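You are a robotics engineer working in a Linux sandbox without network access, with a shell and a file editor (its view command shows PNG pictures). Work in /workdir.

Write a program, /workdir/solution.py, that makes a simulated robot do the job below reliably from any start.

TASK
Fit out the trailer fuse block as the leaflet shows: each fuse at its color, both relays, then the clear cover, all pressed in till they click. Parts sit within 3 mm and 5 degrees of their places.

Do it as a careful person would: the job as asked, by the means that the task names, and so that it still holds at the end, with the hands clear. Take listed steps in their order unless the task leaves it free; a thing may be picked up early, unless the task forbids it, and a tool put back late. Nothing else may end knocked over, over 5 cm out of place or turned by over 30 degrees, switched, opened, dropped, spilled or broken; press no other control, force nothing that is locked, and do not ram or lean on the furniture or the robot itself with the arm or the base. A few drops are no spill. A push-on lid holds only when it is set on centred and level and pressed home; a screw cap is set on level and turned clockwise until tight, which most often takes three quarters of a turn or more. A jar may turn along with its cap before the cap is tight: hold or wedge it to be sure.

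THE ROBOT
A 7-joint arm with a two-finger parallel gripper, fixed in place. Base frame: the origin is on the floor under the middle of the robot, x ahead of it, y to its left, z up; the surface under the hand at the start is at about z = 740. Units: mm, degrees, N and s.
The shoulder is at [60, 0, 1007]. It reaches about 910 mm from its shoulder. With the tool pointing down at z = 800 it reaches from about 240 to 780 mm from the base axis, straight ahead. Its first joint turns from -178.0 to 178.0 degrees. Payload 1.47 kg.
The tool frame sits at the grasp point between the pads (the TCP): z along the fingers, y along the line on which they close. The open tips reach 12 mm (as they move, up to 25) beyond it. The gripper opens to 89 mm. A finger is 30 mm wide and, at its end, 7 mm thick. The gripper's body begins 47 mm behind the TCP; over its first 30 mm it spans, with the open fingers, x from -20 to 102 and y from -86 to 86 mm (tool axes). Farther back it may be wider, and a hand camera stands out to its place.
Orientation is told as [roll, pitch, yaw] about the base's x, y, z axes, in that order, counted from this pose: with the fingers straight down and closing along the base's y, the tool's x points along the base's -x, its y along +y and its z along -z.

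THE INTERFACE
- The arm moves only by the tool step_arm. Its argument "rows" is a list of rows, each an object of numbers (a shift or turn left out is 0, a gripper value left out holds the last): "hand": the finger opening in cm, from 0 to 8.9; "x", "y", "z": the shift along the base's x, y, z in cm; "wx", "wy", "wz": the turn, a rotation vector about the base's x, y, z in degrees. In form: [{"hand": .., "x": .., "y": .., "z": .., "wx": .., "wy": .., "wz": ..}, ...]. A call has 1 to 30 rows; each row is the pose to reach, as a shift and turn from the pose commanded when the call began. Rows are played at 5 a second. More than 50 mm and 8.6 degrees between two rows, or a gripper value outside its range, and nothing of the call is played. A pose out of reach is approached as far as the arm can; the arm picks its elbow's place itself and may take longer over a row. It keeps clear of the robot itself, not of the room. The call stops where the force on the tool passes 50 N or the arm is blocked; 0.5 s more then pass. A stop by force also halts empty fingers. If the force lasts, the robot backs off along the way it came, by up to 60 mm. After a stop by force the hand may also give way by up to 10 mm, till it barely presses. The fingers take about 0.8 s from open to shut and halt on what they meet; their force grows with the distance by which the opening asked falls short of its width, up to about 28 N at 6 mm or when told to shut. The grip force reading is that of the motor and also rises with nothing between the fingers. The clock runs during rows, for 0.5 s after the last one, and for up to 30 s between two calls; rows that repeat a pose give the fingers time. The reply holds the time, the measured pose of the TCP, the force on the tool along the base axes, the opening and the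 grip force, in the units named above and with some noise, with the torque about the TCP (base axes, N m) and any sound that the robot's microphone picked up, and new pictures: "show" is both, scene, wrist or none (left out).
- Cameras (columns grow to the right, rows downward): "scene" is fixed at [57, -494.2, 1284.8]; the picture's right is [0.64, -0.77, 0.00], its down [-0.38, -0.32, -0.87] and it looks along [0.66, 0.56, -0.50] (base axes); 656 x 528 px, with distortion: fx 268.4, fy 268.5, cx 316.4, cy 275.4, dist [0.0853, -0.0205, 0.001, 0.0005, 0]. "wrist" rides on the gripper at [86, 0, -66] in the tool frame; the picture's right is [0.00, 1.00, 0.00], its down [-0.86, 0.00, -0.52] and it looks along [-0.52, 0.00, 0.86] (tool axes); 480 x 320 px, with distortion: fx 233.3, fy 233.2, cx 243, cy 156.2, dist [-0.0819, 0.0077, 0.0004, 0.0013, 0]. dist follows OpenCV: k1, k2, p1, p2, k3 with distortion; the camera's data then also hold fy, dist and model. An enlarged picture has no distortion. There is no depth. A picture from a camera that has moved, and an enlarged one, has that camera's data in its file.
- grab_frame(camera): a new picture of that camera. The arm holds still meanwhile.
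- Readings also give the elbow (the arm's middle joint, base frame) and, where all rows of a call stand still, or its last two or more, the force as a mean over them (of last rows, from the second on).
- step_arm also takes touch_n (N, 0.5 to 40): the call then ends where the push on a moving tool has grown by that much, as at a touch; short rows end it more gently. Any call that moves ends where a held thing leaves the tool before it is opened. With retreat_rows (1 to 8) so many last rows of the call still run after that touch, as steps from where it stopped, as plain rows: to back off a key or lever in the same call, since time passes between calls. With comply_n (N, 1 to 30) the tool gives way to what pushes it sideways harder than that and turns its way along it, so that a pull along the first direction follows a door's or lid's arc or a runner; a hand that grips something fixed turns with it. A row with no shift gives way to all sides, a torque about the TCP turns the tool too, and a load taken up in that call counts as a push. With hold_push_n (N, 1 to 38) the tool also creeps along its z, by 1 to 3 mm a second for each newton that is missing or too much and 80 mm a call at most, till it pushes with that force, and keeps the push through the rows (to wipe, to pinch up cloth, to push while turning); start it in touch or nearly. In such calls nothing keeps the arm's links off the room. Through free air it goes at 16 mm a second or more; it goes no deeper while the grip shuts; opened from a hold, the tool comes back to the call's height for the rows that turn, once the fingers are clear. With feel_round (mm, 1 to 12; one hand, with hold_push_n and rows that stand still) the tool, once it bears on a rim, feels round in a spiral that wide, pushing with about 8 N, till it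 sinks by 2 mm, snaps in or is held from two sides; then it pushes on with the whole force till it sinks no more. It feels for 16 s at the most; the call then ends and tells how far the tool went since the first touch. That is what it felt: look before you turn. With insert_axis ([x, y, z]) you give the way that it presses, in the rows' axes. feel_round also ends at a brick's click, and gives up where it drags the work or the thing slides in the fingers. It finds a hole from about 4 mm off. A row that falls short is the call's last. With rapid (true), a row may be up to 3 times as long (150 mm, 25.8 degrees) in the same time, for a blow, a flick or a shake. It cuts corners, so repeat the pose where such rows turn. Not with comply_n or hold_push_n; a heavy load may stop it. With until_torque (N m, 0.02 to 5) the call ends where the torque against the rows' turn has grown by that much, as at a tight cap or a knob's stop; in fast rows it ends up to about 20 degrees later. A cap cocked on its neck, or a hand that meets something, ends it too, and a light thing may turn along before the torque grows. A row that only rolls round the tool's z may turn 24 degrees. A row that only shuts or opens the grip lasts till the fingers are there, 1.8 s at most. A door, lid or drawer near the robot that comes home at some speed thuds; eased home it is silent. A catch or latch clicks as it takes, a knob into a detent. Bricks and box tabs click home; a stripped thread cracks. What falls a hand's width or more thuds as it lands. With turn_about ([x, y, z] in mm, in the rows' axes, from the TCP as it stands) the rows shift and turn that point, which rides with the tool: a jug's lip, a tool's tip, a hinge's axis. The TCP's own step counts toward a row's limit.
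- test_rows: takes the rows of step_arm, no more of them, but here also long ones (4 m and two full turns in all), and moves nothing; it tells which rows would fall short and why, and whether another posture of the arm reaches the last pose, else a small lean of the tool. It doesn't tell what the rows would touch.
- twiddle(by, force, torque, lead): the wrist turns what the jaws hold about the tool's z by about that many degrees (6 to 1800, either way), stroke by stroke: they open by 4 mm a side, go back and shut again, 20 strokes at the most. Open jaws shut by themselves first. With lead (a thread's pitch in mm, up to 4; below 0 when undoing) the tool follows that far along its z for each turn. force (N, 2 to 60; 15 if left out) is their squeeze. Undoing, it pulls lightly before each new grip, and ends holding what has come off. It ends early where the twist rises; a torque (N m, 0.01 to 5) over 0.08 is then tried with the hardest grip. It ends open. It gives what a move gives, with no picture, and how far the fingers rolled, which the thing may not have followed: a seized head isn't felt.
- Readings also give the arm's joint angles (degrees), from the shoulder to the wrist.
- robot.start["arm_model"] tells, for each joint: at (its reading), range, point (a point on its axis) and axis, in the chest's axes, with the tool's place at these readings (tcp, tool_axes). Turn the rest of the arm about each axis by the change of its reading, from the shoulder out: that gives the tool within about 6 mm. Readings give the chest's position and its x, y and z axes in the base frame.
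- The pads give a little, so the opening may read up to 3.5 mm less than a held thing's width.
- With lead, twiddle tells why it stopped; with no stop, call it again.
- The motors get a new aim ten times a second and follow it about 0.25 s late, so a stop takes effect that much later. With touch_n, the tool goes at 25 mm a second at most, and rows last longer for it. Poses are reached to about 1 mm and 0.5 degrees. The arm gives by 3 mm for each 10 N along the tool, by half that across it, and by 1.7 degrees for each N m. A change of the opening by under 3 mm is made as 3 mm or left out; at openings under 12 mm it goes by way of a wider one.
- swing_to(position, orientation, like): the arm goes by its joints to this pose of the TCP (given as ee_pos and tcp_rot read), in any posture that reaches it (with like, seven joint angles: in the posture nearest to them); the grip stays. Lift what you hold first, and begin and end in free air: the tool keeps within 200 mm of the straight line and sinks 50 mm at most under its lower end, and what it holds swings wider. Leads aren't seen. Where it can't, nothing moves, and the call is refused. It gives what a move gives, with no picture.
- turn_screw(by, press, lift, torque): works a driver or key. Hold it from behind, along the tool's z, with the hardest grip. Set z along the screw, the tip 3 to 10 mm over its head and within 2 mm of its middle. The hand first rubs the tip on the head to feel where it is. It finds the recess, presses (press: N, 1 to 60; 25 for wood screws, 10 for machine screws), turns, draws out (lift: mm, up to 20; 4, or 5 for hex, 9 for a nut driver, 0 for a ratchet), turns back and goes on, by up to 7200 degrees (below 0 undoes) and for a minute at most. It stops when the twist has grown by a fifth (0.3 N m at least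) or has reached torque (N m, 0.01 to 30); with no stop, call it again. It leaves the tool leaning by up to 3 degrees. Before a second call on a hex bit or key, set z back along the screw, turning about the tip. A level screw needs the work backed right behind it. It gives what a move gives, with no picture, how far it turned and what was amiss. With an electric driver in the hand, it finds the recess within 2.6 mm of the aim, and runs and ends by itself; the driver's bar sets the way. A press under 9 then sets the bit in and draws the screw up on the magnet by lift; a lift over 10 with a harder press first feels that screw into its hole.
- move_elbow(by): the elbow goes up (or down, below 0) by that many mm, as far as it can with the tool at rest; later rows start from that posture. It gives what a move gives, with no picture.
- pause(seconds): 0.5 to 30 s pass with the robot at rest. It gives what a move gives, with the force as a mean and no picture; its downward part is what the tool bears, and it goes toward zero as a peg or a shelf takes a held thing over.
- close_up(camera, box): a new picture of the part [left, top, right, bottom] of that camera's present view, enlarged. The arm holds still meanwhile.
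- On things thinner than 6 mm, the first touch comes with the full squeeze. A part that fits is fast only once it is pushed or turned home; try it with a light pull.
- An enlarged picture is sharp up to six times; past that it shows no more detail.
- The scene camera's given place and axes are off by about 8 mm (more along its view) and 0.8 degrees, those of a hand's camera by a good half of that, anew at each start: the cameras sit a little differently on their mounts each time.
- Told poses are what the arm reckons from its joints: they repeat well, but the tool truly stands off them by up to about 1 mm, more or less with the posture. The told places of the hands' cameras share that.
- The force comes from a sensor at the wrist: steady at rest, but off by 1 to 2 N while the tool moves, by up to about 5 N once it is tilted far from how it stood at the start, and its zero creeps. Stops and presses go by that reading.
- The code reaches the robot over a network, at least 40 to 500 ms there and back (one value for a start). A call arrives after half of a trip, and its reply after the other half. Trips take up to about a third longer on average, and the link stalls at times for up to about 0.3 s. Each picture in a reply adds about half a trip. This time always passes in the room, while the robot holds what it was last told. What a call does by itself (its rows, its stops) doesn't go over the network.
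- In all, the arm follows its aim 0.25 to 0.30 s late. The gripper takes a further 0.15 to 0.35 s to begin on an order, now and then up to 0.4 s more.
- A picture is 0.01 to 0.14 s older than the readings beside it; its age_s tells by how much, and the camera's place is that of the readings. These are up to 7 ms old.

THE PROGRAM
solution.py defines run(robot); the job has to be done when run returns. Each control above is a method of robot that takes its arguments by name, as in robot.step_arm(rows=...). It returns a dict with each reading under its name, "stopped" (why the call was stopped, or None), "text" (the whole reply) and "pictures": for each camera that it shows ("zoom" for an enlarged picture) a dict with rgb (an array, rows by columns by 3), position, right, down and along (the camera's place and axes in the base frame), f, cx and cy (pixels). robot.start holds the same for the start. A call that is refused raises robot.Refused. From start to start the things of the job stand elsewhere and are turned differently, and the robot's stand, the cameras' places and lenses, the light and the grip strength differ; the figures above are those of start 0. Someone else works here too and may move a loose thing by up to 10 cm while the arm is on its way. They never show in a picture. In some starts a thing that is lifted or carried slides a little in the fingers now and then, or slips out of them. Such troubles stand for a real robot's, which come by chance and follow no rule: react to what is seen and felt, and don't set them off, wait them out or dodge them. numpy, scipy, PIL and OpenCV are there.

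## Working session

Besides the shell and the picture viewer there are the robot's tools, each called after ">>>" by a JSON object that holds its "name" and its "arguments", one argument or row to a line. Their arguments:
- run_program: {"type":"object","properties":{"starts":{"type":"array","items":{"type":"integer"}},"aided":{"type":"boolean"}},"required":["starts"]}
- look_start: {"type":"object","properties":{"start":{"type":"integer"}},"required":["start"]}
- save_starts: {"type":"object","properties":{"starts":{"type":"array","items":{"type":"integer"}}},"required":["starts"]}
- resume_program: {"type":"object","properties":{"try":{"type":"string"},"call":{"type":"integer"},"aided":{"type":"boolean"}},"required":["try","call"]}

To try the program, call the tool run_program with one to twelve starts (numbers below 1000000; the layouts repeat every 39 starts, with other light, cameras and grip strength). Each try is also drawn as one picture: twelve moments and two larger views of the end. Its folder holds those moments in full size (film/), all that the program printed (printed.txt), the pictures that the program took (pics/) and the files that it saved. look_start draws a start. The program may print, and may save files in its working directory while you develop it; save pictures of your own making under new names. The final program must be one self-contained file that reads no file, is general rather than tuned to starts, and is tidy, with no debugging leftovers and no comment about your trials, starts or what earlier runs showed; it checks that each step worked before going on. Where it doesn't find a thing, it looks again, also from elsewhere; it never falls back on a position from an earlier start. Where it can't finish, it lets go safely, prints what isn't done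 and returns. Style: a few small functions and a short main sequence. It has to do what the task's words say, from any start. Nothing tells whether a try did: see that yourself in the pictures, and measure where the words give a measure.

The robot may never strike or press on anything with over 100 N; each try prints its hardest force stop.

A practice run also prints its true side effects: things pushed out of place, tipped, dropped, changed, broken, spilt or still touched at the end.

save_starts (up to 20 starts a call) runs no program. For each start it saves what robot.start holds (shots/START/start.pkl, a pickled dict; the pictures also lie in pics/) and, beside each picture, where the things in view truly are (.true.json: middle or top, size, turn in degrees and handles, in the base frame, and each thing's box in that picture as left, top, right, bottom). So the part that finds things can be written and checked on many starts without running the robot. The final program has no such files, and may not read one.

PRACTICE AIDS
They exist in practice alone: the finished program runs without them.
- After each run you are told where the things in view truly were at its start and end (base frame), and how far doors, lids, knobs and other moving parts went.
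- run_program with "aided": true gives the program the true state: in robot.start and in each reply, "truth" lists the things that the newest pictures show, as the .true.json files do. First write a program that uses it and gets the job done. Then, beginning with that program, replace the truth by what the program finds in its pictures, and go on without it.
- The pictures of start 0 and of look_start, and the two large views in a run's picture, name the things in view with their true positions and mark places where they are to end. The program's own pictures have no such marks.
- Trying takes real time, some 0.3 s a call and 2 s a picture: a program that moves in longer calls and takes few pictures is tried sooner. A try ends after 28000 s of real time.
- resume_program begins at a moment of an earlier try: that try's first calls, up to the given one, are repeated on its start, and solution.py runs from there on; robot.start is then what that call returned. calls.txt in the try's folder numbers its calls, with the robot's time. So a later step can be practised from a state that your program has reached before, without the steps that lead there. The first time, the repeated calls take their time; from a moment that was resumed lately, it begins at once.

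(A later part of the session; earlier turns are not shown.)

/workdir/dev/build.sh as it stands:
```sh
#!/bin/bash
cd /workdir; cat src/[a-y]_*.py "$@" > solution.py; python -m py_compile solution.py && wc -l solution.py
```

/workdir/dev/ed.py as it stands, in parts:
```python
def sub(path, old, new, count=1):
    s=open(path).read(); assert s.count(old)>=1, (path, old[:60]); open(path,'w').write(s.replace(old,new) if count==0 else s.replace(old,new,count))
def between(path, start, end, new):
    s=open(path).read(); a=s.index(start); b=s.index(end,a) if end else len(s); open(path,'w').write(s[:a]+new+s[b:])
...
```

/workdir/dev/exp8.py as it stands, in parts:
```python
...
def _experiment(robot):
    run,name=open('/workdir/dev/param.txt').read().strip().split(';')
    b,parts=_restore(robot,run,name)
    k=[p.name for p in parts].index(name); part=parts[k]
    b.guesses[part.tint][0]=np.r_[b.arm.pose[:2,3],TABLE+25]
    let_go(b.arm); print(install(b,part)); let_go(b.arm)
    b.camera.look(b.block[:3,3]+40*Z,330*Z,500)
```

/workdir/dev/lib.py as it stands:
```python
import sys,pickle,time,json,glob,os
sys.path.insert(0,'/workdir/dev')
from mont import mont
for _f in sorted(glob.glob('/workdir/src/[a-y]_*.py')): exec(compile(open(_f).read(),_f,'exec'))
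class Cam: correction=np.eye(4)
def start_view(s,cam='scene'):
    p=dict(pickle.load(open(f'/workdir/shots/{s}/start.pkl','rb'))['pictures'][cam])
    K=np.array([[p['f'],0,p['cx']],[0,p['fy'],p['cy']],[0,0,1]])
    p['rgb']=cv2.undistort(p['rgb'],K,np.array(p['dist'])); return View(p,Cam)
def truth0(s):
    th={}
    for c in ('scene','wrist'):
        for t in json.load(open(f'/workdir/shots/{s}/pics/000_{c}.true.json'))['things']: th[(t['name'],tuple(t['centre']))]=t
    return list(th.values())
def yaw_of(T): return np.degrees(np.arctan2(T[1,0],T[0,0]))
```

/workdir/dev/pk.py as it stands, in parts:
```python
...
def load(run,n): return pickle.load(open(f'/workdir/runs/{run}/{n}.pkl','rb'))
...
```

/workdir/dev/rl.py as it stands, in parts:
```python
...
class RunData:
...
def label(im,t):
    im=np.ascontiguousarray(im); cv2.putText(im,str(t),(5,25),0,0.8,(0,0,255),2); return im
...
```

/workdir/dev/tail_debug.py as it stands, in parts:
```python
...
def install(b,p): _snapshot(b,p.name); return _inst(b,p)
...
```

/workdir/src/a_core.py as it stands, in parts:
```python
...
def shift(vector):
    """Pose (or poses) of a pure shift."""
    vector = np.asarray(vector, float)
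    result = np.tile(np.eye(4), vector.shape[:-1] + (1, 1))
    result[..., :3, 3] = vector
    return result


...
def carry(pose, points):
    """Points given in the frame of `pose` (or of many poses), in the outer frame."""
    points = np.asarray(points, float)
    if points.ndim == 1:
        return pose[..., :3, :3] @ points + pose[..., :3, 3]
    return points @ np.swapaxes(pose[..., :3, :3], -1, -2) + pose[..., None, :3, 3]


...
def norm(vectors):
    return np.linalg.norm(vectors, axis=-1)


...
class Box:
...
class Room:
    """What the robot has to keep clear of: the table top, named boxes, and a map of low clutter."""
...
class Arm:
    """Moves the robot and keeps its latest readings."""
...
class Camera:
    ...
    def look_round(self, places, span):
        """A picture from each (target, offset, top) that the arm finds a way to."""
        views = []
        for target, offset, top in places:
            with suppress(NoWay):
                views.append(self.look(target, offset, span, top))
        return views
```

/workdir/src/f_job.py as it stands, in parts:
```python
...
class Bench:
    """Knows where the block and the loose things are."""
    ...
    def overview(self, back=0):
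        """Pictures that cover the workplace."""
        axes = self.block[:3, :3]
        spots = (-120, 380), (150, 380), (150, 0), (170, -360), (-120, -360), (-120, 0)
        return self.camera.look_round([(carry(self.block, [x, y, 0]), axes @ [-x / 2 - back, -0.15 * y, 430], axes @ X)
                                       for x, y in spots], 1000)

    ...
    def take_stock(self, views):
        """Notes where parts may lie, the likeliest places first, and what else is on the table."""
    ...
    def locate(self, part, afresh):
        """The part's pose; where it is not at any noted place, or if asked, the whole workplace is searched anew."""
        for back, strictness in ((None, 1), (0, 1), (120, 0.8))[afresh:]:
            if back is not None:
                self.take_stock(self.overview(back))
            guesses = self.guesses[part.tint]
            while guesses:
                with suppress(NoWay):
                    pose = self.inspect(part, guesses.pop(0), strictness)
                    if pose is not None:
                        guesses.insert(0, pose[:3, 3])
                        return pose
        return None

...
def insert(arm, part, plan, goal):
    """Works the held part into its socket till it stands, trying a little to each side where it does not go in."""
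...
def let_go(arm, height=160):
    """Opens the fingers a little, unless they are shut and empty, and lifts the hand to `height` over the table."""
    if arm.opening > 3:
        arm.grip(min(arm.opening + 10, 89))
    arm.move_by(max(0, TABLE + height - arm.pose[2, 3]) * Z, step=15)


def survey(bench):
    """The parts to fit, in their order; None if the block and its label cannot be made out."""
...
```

View /workdir/dev/o.png

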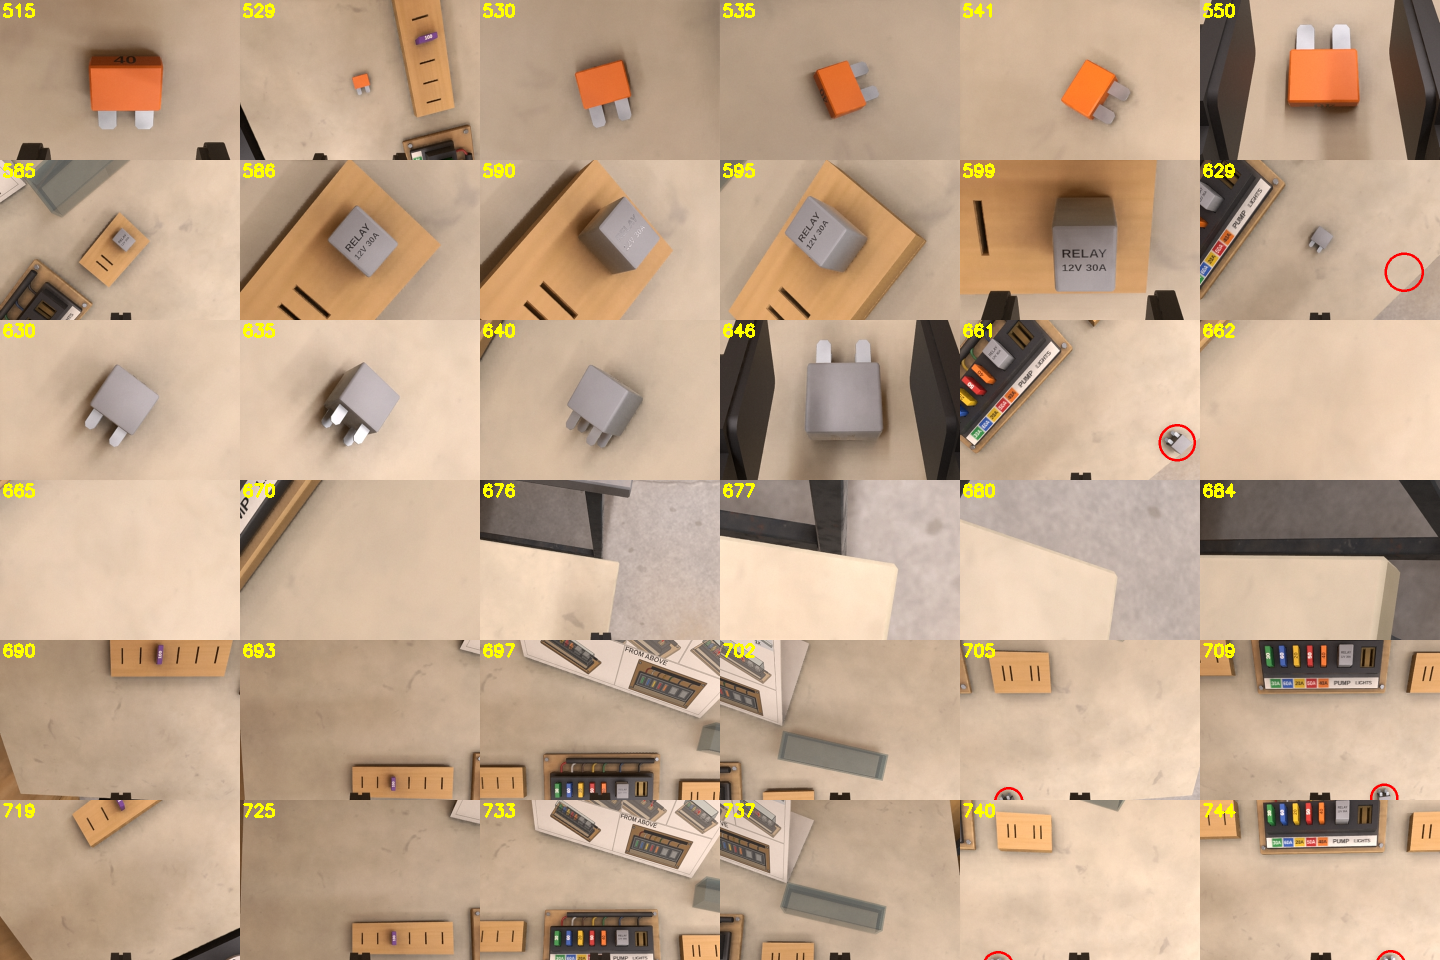

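```bash
cd /workdir; python - <<'EOF'
import sys; sys.path.insert(0,'/workdir/dev')
from ed import *
between(F,'    def overview(self','    def read_label','''    def overview(self, nearer=0, back=0):
        """Pictures that cover the workplace, aimed that much `nearer` to the robot and taken from farther `back`."""
        axes, middle = self.block[:3, :3], self.block @ shift(-nearer * X)
        spots = (-120, 380), (150, 380), (150, 0), (170, -360), (-120, -360), (-120, 0)
        return self.camera.look_round([(carry(middle, [x, y, 0]), axes @ [-x / 2 - back, -0.15 * y, 430], axes @ X)
                                       for x, y in spots], 1000)

''')
EOF
sed -n '/def overview/,/def read_label/p' src/f_job.py; cat dev/ed.py
```

```text
    def overview(self, nearer=0, back=0):
        """Pictures that cover the workplace, aimed that much `nearer` to the robot and taken from farther `back`."""
        axes, middle = self.block[:3, :3], self.block @ shift(-nearer * X)
        spots = (-120, 380), (150, 380), (150, 0), (170, -360), (-120, -360), (-120, 0)
        return self.camera.look_round([(carry(middle, [x, y, 0]), axes @ [-x / 2 - back, -0.15 * y, 430], axes @ X)
                                       for x, y in spots], 1000)

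    def read_label(self, rise):
def sub(path, old, new, count=1):
    s=open(path).read(); assert s.count(old)>=1, (path, old[:60]); open(path,'w').write(s.replace(old,new) if count==0 else s.replace(old,new,count))
def between(path, start, end, new):
    s=open(path).read(); a=s.index(start); b=s.index(end,a) if end else len(s); open(path,'w').write(s[:a]+new+s[b:])
A,B,C,D,E,F=['/workdir/src/'+n+'.py' for n in 'a_core b_block c_vision d_find e_plan f_job'.split()]; T='/workdir/dev/tail_debug.py'
```

>>> {"name": "save_starts", "arguments": {
  "starts": [238]
}}

```text
shots/238: start.pkl, pics/000_scene.true.json, pics/000_wrist.true.json
```

```bash
cd /workdir; python - <<'EOF'
import sys; sys.path.insert(0,'/workdir/dev')
from ed import *
sub(F,'''        """The part's pose; where it is not at any noted place, or if asked, the whole workplace is searched anew."""
        for back, strictness in ((None, 1), (0, 1), (120, 0.8))[afresh:]:
            if back is not None:
                self.take_stock(self.overview(back))
''','''        """The part's pose; where it is not at any noted place, or if asked, the table is searched ever more widely."""
        views = []
        for search, strictness in ((None, 1), ((0, 0), 1), ((190, 0), 1), ((0, 120), 0.8))[afresh:]:
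            if search is not None:
                views += self.overview(*search)
                self.take_stock(views)
''')
EOF
cat > dev/exp9.py <<'EOF'

# resume a clean run near its end: param = start;part name
def _experiment(robot):
    start,name=open('/workdir/dev/param.txt').read().strip().split(';')
    now=robot.start; robot.start=pickle.load(open('/workdir/shots/%s/start.pkl'%start,'rb'))
    b=Bench(Arm(robot,Room())); b.arm.reply=robot.pause(seconds=0.5); b.arm.aim=b.arm.pose
    parts=survey(b); k=[p.name for p in parts].index(name)
    for p in parts[:k]: b.room.boxes[p.name]=Box(p.seat,p.shape.size); b.fitted.append(p.name)
    b.guesses[parts[k].tint]=[]
    for p in parts[k:]: print(p.name,install(b,p))
    let_go(b.arm,260)
EOF
echo -n "238;relay 2" > dev/param.txt; awk 'length>120 {print FILENAME": "FNR": "length}' src/*.py; dev/build.sh dev/tail_debug.py dev/exp9.py; tail -3 runs/064_start238/calls.txt
```

```text
1551 solution.py
685 1069.7 s step_arm
686 1069.7 s close_up
687 1073.6 s step_arm
```

>>> {"name": "resume_program", "arguments": {
  "try": "064_start238",
  "call": 686,
  "aided": true
}}

```text
start 238: the program ran to its end; ended at 1430 s after 233 calls; force stops 1, the hardest at 50 N; side effects: none; picture: runs/066_start238/film.png
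truly, at the start (base frame, mm): red fuse middle [629.0, 199.0, 744.0], turned -3.0 degrees; yellow fuse middle [345.0, 61.0, 744.0], turned 91.0 degrees; green fuse middle [351.0, -85.0, 744.0], turned -11.0 degrees; orange fuse middle [379.0, -5.0, 744.0], turned -157.0 degrees; blue fuse middle [644.0, -80.0, 744.0], turned -155.0 degrees; relay middle [367.0, -344.0, 752.0], turned 96.0 degrees; relay middle [505.0, -506.0, 768.0], turned -90.0 degrees; fuse block cover middle [617.0, -580.0, 765.0], turned -102.0 degrees; purple fuse middle [540.0, 68.0, 765.0], turned -90.0 degrees; fuse holder middle [540.0, 50.0, 750.0], turned -90.0 degrees
truly, at the end (base frame, mm): red fuse middle [531.0, -220.0, 786.0], turned -90.0 degrees; yellow fuse middle [531.0, -196.0, 786.0], turned -90.0 degrees; green fuse middle [530.0, -148.0, 786.0], turned -90.0 degrees; orange fuse middle [531.0, -244.0, 785.0], turned -90.0 degrees; blue fuse middle [531.0, -172.0, 786.0], turned -90.0 degrees; relay middle [531.0, -325.0, 789.0], turned -90.0 degrees; relay middle [530.0, -282.0, 789.0], turned -90.0 degrees; fuse block cover middle [530.0, -240.0, 790.0], turned -90.0 degrees; relay holder middle [505.0, -479.0, 750.0], turned -90.0 degrees; leaflet middle [846.0, -297.0, 873.0], turned -109.0 degrees; fuse holder middle [540.0, 50.0, 750.0], turned -90.0 degrees; purple fuse middle [540.0, 68.0, 765.0], turned -90.0 degrees
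relay 2 True
cover True
```

```bash
cd /workdir; grep -v "^    \." runs/066_start238/log.txt | cut -c1-170 | sed -n 4,24p; cd dev; python - <<'EOF'
from rl import *
R=RunData('066_start238'); n0=[n for k,n,r in R.d['ev'] if k=='fit_leaflet'][0]
ims=[cv2.resize(label(p[0]['rgb'][:,:,::-1],i+1),(240,160),interpolation=cv2.INTER_AREA) for i,p in enumerate(R.d['pics'])][n0:n0+24]
while len(ims)%6: ims.append(0*ims[0])
cv2.imwrite('/workdir/dev/o.png',np.vstack([np.hstack(ims[i:i+6]) for i in range(0,len(ims),6)]))
EOF
```

```text
match_block -> (0.74, P([535.0, -240.0, 740.0] r[0, 0, 0])) [pic 2 call 8 cpu 0.0]
calibrate -> (P([530.1, -238.4, 740.0] r[0, 0, 0]), (green, blue, yellow, red)) [pic 13 call 45 cpu 0.9]
fit_leaflet -> (, 0.79) [pic 13 call 45 cpu 2.7]
SNAP relay 2 time 1120.0
inspect !! no place to look from
fit_part -> (P([209.8, -404.3, 752.0] r[73, -64, -64]), 0.58) [pic 29 call 115 cpu 3.0]
inspect relay 2 [209.4, -401.8, 755.0] 1 -> P([209.8, -404.3, 752.0] r[73, -64, -64]) [pic 29 call 115 cpu 3.7]
plan_transfer -> None [pic 29 call 115 cpu 1.0]
plan_transfer -> T(grasp [-0.0, 2.6, -5.2] z[-0.0, -0.41, -0.91] w30 o42 goal P([530.2, -323.4, 799.9] r[0, 0, 0]) q[-86, 51, 40, 97, 12, 92, -138] q[-37, 18, 10, 114, -3
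plan_transfer -> T(grasp [0.0, -7.9, 0.3] z[-0.0, -1.0, 0.03] w30 o42 goal P([400.1, -208.6, 752.0] r[90, 0, 0]) q[-68, 6, -1, 135, -3, 39, -74] q[-30, 0, -1, 144, -3, 35
plan_transfer -> T(grasp [-0.0, 2.6, -5.2] z[-0.0, -0.41, -0.91] w30 o42 goal P([530.2, -323.4, 799.9] r[0, 0, 0]) q[-86, 51, 40, 97, 12, 92, -138] q[-37, 18, 10, 114, -3
plan_lay_out relay 2 P([209.8, -404.3, 752.0] r[73, -64, -64]) -> T(grasp [0.0, -7.9, 0.3] z[-0.0, -1.0, 0.03] w30 o42 goal P([400.1, -208.6, 752.0] r[90, 0, 0]) q[-68, 6
check_place relay 2 P([209.8, -404.3, 752.0] r[73, -64, -64]) -> P([209.3, -404.1, 752.0] r[73, -63, -63]) [pic 30 call 121 cpu 0.2]
touch_down P([209.9, -404.0, 769.1] r[179, 12, -3]) 0 3 -> -0.11 [pic 30 call 124 cpu 0.0]
pick_up -> P([0.2, 0.0, 17.1] r[-68, -68, 70]) [pic 30 call 125 cpu 0.6]
touch_down P([400.0, -208.1, 769.1] r[126, 126, -2]) 10 3 -> 0.10 [pic 30 call 130 cpu 0.0]
fit_part -> (P([399.9, -207.5, 752.0] r[90, 0, 0]), 0.56) [pic 34 call 146 cpu 2.8]
inspect relay 2 [399.8, -209.0, 765.0] 1 -> P([399.9, -207.5, 752.0] r[90, 0, 0]) [pic 34 call 146 cpu 3.4]
plan_transfer -> T(grasp [0.0, 2.6, -5.2] z[-0.0, -0.41, -0.91] w30 o42 goal P([530.2, -323.4, 799.9] r[0, 0, 0]) q[-86, 51, 40, 98, 13, 91, -138] q[-37, 18, 10, 114, -37
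check_place relay 2 P([399.9, -207.5, 752.0] r[90, 0, 0]) -> P([400.2, -207.8, 752.0] r[90, 0, 0]) [pic 35 call 151 cpu 0.2]
touch_down P([400.2, -225.4, 764.7] r[-87, -86, -56]) 4.18 3 -> -1.02 [pic 35 call 154 cpu 0.0]
```

View /workdir/dev/o.png

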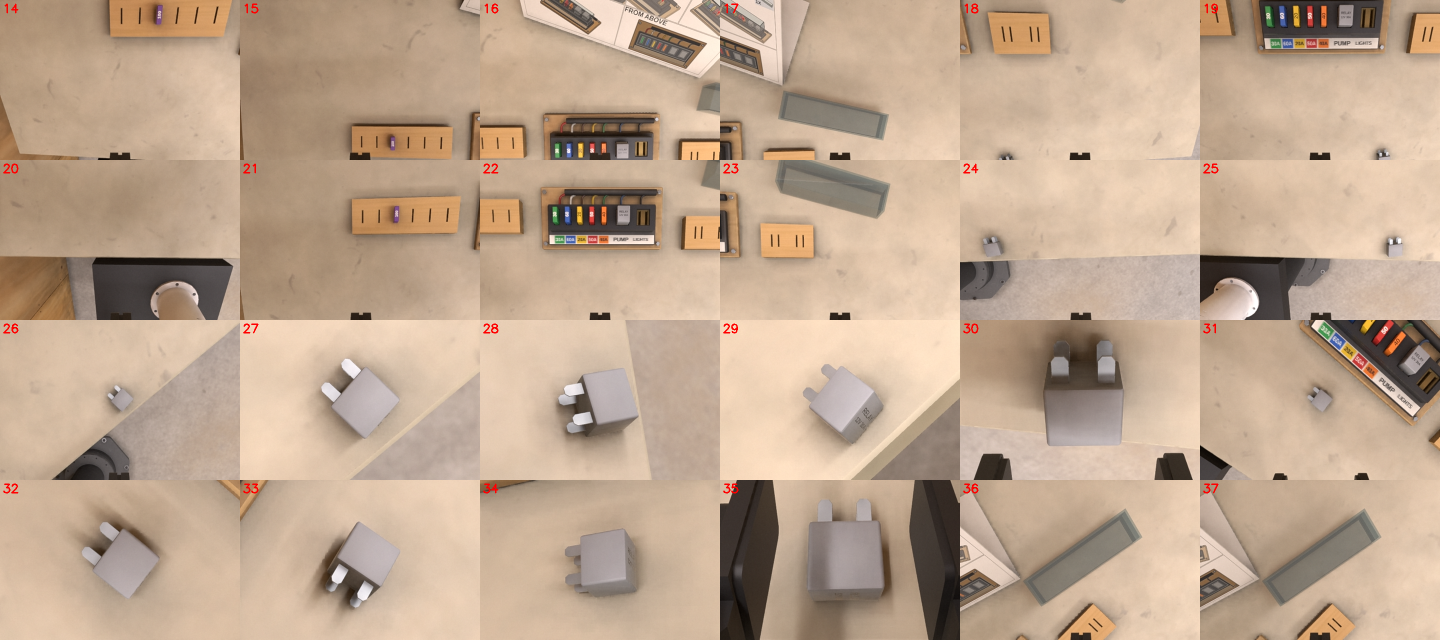

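```bash
cd /workdir; cat > dev/slips.py <<'EOF'
import re,glob,numpy as np,ast
rows=[]
for f in sorted(glob.glob('/workdir/runs/04[6-9]*/log.txt')+glob.glob('/workdir/runs/050*/log.txt')+glob.glob('/workdir/runs/062*/log.txt')):
    L=open(f).read().split('\n'); prev=None
    for i,l in enumerate(L):
        m=re.match(r'    \. (\d+) (\w+) (\{.*?\} )? ?([\d.]+) (\[.*?\]) (\[.*?\]) F',l)
        if not m: continue
        p=np.array(ast.literal_eval(m.group(5)))
        if 'left the tool' in l:
            for k in L[i+1:i+400]:
                mm=re.match(r'inspect (.*?) \[.*-> P\((\[.*?\])',k)
                if mm:
                    q=np.array(ast.literal_eval(mm.group(2))); rows.append((np.linalg.norm((q-p)[:2]),mm.group(1),m.group(2),p[2]-740,np.linalg.norm(p-prev),q[:2])); break
        prev=p
rows.sort(key=lambda r:-r[0])
print(len(rows))
for r in rows[:14]: print('%.0f %s %s h%.0f leg%.0f'%r[:5],r[5])
for kind in('swing','step_'):
    d=[r[0] for r in rows if r[2]==kind]; print(kind,len(d),np.percentile(d,[50,90]).round())
EOF
python dev/slips.py
```

```text
32
232 yellow fuse swing h166 leg85 [529.1 240.6]
228 blue fuse swing h132 leg80 [ 302.7 -117.6]
217 blue fuse swing h145 leg117 [765.1 -90.6]
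183 green fuse swing h113 leg14 [353.3 -36.4]
69 relay 1 swing h117 leg72 [ 552.2 -484.8]
57 blue fuse swing h172 leg46 [566.4  20.5]
47 green fuse swing h121 leg60 [447.2 -45.7]
43 cover swing h94 leg87 [422.3 208.4]
39 red fuse swing h84 leg48 [ 345.6 -251.1]
37 green fuse swing h90 leg23 [ 389.9 -202.9]
35 yellow fuse swing h115 leg39 [409.8 -30.3]
33 blue fuse step_ h81 leg55 [603.7 333.4]
32 yellow fuse step_ h119 leg32 [ 573.4 -196.2]
31 relay 1 step_ h84 leg55 [ 516.7 -441.4]
swing 22 [ 32. 214.]
step_ 10 [13. 32.]
```

```bash
cd /workdir; cat > dev/legs.py <<'EOF'
import re,glob,numpy as np,ast,sys
for f in sorted(glob.glob('/workdir/runs/%s*/log.txt'%sys.argv[1]))[:3]:
    L=open(f).read().split('\n'); prev=None; loaded=False; rows=[]; last=None
    for l in L:
        if l.startswith('pick_up ->'): loaded=True
        if l.startswith(('touch_down','inspect','fit_')): loaded=False
        m=re.match(r'    \. (\d+) (\w+) (\{.*?\} )? ?([\d.]+) (\[.*?\]) (\[.*?\]) F .*? w [\d.]+ (\[.*?\])',l)
        if not m: continue
        cur=(float(m.group(4)),np.array(ast.literal_eval(m.group(5))),np.array(ast.literal_eval(m.group(7))))
        if loaded and m.group(2)=='swing' and last=='swing': rows.append((np.linalg.norm(cur[1]-prev[1]),np.abs(cur[2]-prev[2])[:6].max(),abs(cur[2]-prev[2])[6],cur[0]-prev[0]))
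        prev=cur; last=m.group(2)
    rows.sort(); print(f,len(rows)); print(' | '.join('%.0fmm %d/%d° %.1fs'%r for r in rows))
EOF
python dev/legs.py 048
```

```text
/workdir/runs/048_start57/log.txt 44
14mm 22/5° 1.4s | 15mm 11/16° 1.4s | 16mm 16/6° 1.4s | 19mm 27/6° 1.5s | 20mm 17/7° 1.3s | 24mm 11/11° 1.2s | 25mm 18/3° 1.4s | 26mm 12/15° 1.3s | 26mm 12/21° 1.4s | 27mm 20/24° 1.4s | 28mm 13/17° 1.3s | 28mm 18/13° 1.4s | 28mm 16/29° 1.6s | 29mm 13/21° 1.5s | 33mm 11/16° 1.3s | 33mm 8/8° 1.2s | 34mm 13/25° 1.4s | 36mm 18/8° 1.3s | 38mm 18/1° 1.4s | 39mm 12/6° 1.4s | 40mm 16/8° 1.3s | 40mm 11/14° 1.3s | 43mm 13/19° 1.4s | 44mm 7/11° 1.2s | 44mm 18/9° 1.5s | 48mm 18/23° 1.4s | 49mm 10/11° 1.3s | 50mm 15/8° 1.3s | 52mm 9/21° 1.4s | 56mm 29/6° 1.6s | 56mm 16/7° 1.3s | 56mm 13/7° 1.2s | 57mm 8/10° 1.2s | 58mm 10/13° 1.2s | 59mm 10/22° 1.5s | 64mm 14/11° 1.2s | 66mm 10/9° 1.2s | 66mm 8/2° 1.1s | 68mm 13/32° 1.7s | 71mm 16/19° 1.4s | 72mm 20/16° 1.4s | 78mm 15/13° 1.3s | 83mm 16/20° 1.4s | 109mm 16/10° 1.5s
/workdir/runs/048_start64/log.txt 47
18mm 12/9° 1.0s | 21mm 4/18° 1.2s | 23mm 8/16° 1.1s | 23mm 12/30° 1.4s | 25mm 13/35° 1.4s | 26mm 11/24° 1.3s | 32mm 11/29° 1.3s | 32mm 17/16° 1.1s | 34mm 8/12° 1.0s | 34mm 11/20° 1.1s | 34mm 5/28° 1.3s | 34mm 14/16° 1.1s | 35mm 27/17° 1.3s | 35mm 8/18° 1.1s | 36mm 17/9° 1.1s | 39mm 18/13° 1.1s | 39mm 10/20° 1.3s | 41mm 11/22° 1.2s | 41mm 16/10° 1.1s | 43mm 6/18° 1.1s | 45mm 9/22° 1.2s | 46mm 15/11° 1.9s | 46mm 14/9° 1.0s | 50mm 8/17° 1.1s | 52mm 12/16° 1.3s | 52mm 16/20° 1.1s | 53mm 20/31° 1.3s | 53mm 13/19° 1.4s | 56mm 11/19° 1.2s | 56mm 10/14° 1.8s | 58mm 14/13° 1.1s | 63mm 28/16° 1.3s | 63mm 19/18° 2.0s | 65mm 16/21° 1.2s | 65mm 15/23° 1.2s | 67mm 22/27° 1.2s | 70mm 20/13° 1.1s | 73mm 5/41° 1.5s | 75mm 25/15° 1.2s | 78mm 19/31° 1.4s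 | 78mm 11/25° 1.3s | 83mm 14/8° 1.8s | 90mm 7/14° 1.0s | 93mm 21/13° 1.2s | 106mm 21/9° 2.0s | 113mm 11/28° 1.3s | 124mm 21/31° 1.6s
/workdir/runs/048_start65/log.txt 40
14mm 30/12° 1.7s | 14mm 13/11° 1.4s | 19mm 16/18° 1.4s | 19mm 18/15° 1.6s | 21mm 17/8° 1.4s | 21mm 4/0° 1.3s | 22mm 20/18° 1.5s | 26mm 16/9° 1.4s | 29mm 19/20° 1.5s | 30mm 8/2° 1.2s | 33mm 8/1° 1.2s | 34mm 17/19° 1.5s | 34mm 12/14° 1.5s | 39mm 16/14° 1.4s | 41mm 10/2° 1.3s | 41mm 16/8° 1.4s | 43mm 14/16° 1.5s | 46mm 21/4° 1.4s | 50mm 16/21° 1.4s | 50mm 5/38° 1.9s | 53mm 22/8° 1.5s | 54mm 13/5° 1.3s | 56mm 27/11° 1.7s | 56mm 9/2° 1.4s | 56mm 16/4° 1.4s | 56mm 8/47° 2.0s | 57mm 20/4° 1.4s | 57mm 8/1° 1.2s | 60mm 13/7° 1.3s | 60mm 29/8° 1.7s | 60mm 25/12° 1.6s | 62mm 25/4° 1.7s | 64mm 15/12° 1.3s | 65mm 13/1° 1.3s | 68mm 14/6° 1.5s | 71mm 14/42° 1.9s | 71mm 10/41° 2.1s | 82mm 10/5° 1.3s | 91mm 15/17° 1.4s | 130mm 25/61° 2.3s
```

```bash
cd /workdir; awk 'length>120' src/*.py; dev/build.sh; wc -l solution.py; cp solution.py dev/solution_067.py; rm -rf dev/src_bak_067; cp -r src dev/src_bak_067; diff dev/solution_063.py solution.py; python -c "import ast;ast.parse(open('solution.py').read())"; tail -60 solution.py
```

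```text
1463 solution.py
1463 solution.py
1020,1022c1020,1022
<     def overview(self, back=0):
<         """Pictures that cover the workplace."""
<         axes = self.block[:3, :3]
---
>     def overview(self, nearer=0, back=0):
>         """Pictures that cover the workplace, aimed that much `nearer` to the robot and taken from farther `back`."""
>         axes, middle = self.block[:3, :3], self.block @ shift(-nearer * X)
1024c1024
<         return self.camera.look_round([(carry(self.block, [x, y, 0]), axes @ [-x / 2 - back, -0.15 * y, 430], axes @ X)
---
>         return self.camera.look_round([(carry(middle, [x, y, 0]), axes @ [-x / 2 - back, -0.15 * y, 430], axes @ X)
1127,1130c1127,1132
<         """The part's pose; where it is not at any noted place, or if asked, the whole workplace is searched anew."""
<         for back, strictness in ((None, 1), (0, 1), (120, 0.8))[afresh:]:
<             if back is not None:
<                 self.take_stock(self.overview(back))
---
>         """The part's pose; where it is not at any noted place, or if asked, the table is searched ever more widely."""
>         views = []
>         for search, strictness in ((None, 1), ((0, 0), 1), ((190, 0), 1), ((0, 120), 0.8))[afresh:]:
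>             if search is not None:
>                 views += self.overview(*search)
>                 self.take_stock(views)
    arm.move_by(max(0, TABLE + height - arm.pose[2, 3]) * Z, step=15)


def survey(bench):
    """The parts to fit, in their order; None if the block and its label cannot be made out."""
    for rise in (0, 50, 100):
        try:
            return bench.get_bearings(rise)
        except Setback as setback:
            print(f"Looking again: {setback}")
    return None


def place(bench, part, pose):
    """Takes one step toward having the part stand in its socket; tells whether it does so now."""
    if part.stands_in_seat(pose) and part.vain_presses < 2:
        return True
    part.vain_presses = 0
    try:
        if plan := plan_insertion(bench, part, pose):
            transfer(bench, part, pose, plan)
            return True
        if plan := plan_lay_out(bench, part, pose):
            transfer(bench, part, pose, plan)
        else:
            slide_out(bench, part, pose)
    except Wedged:
        let_go(bench.arm)
        pry_out(bench, part, pose)
    return False


def install(bench, part):
    """Brings one part into its socket and presses it home; tells whether that succeeded."""
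    bench.arm.clicked = False
    for attempt in range(1, 17):
        try:
            pose = bench.locate(part, afresh=attempt % 5 == 0)
            if pose is None:
                return False
            if place(bench, part, pose):
                press_home(bench, part)
                bench.note_fitted(part)
                return True
        except Setback as setback:
            print(f"{part.name}: {setback}")
            let_go(bench.arm)
    return False


def run(robot):
    bench = Bench(Arm(robot, Room()))
    parts = survey(bench)
    if parts is None:
        print("Not done: nothing is fitted, as the fuse block was not found.")
        return
    while parts and install(bench, parts[0]):
        parts = parts[1:]
    let_go(bench.arm, 260)
    print("Not done: " + ", ".join(part.name for part in parts) if parts else "The fuse block is fitted out.")
```

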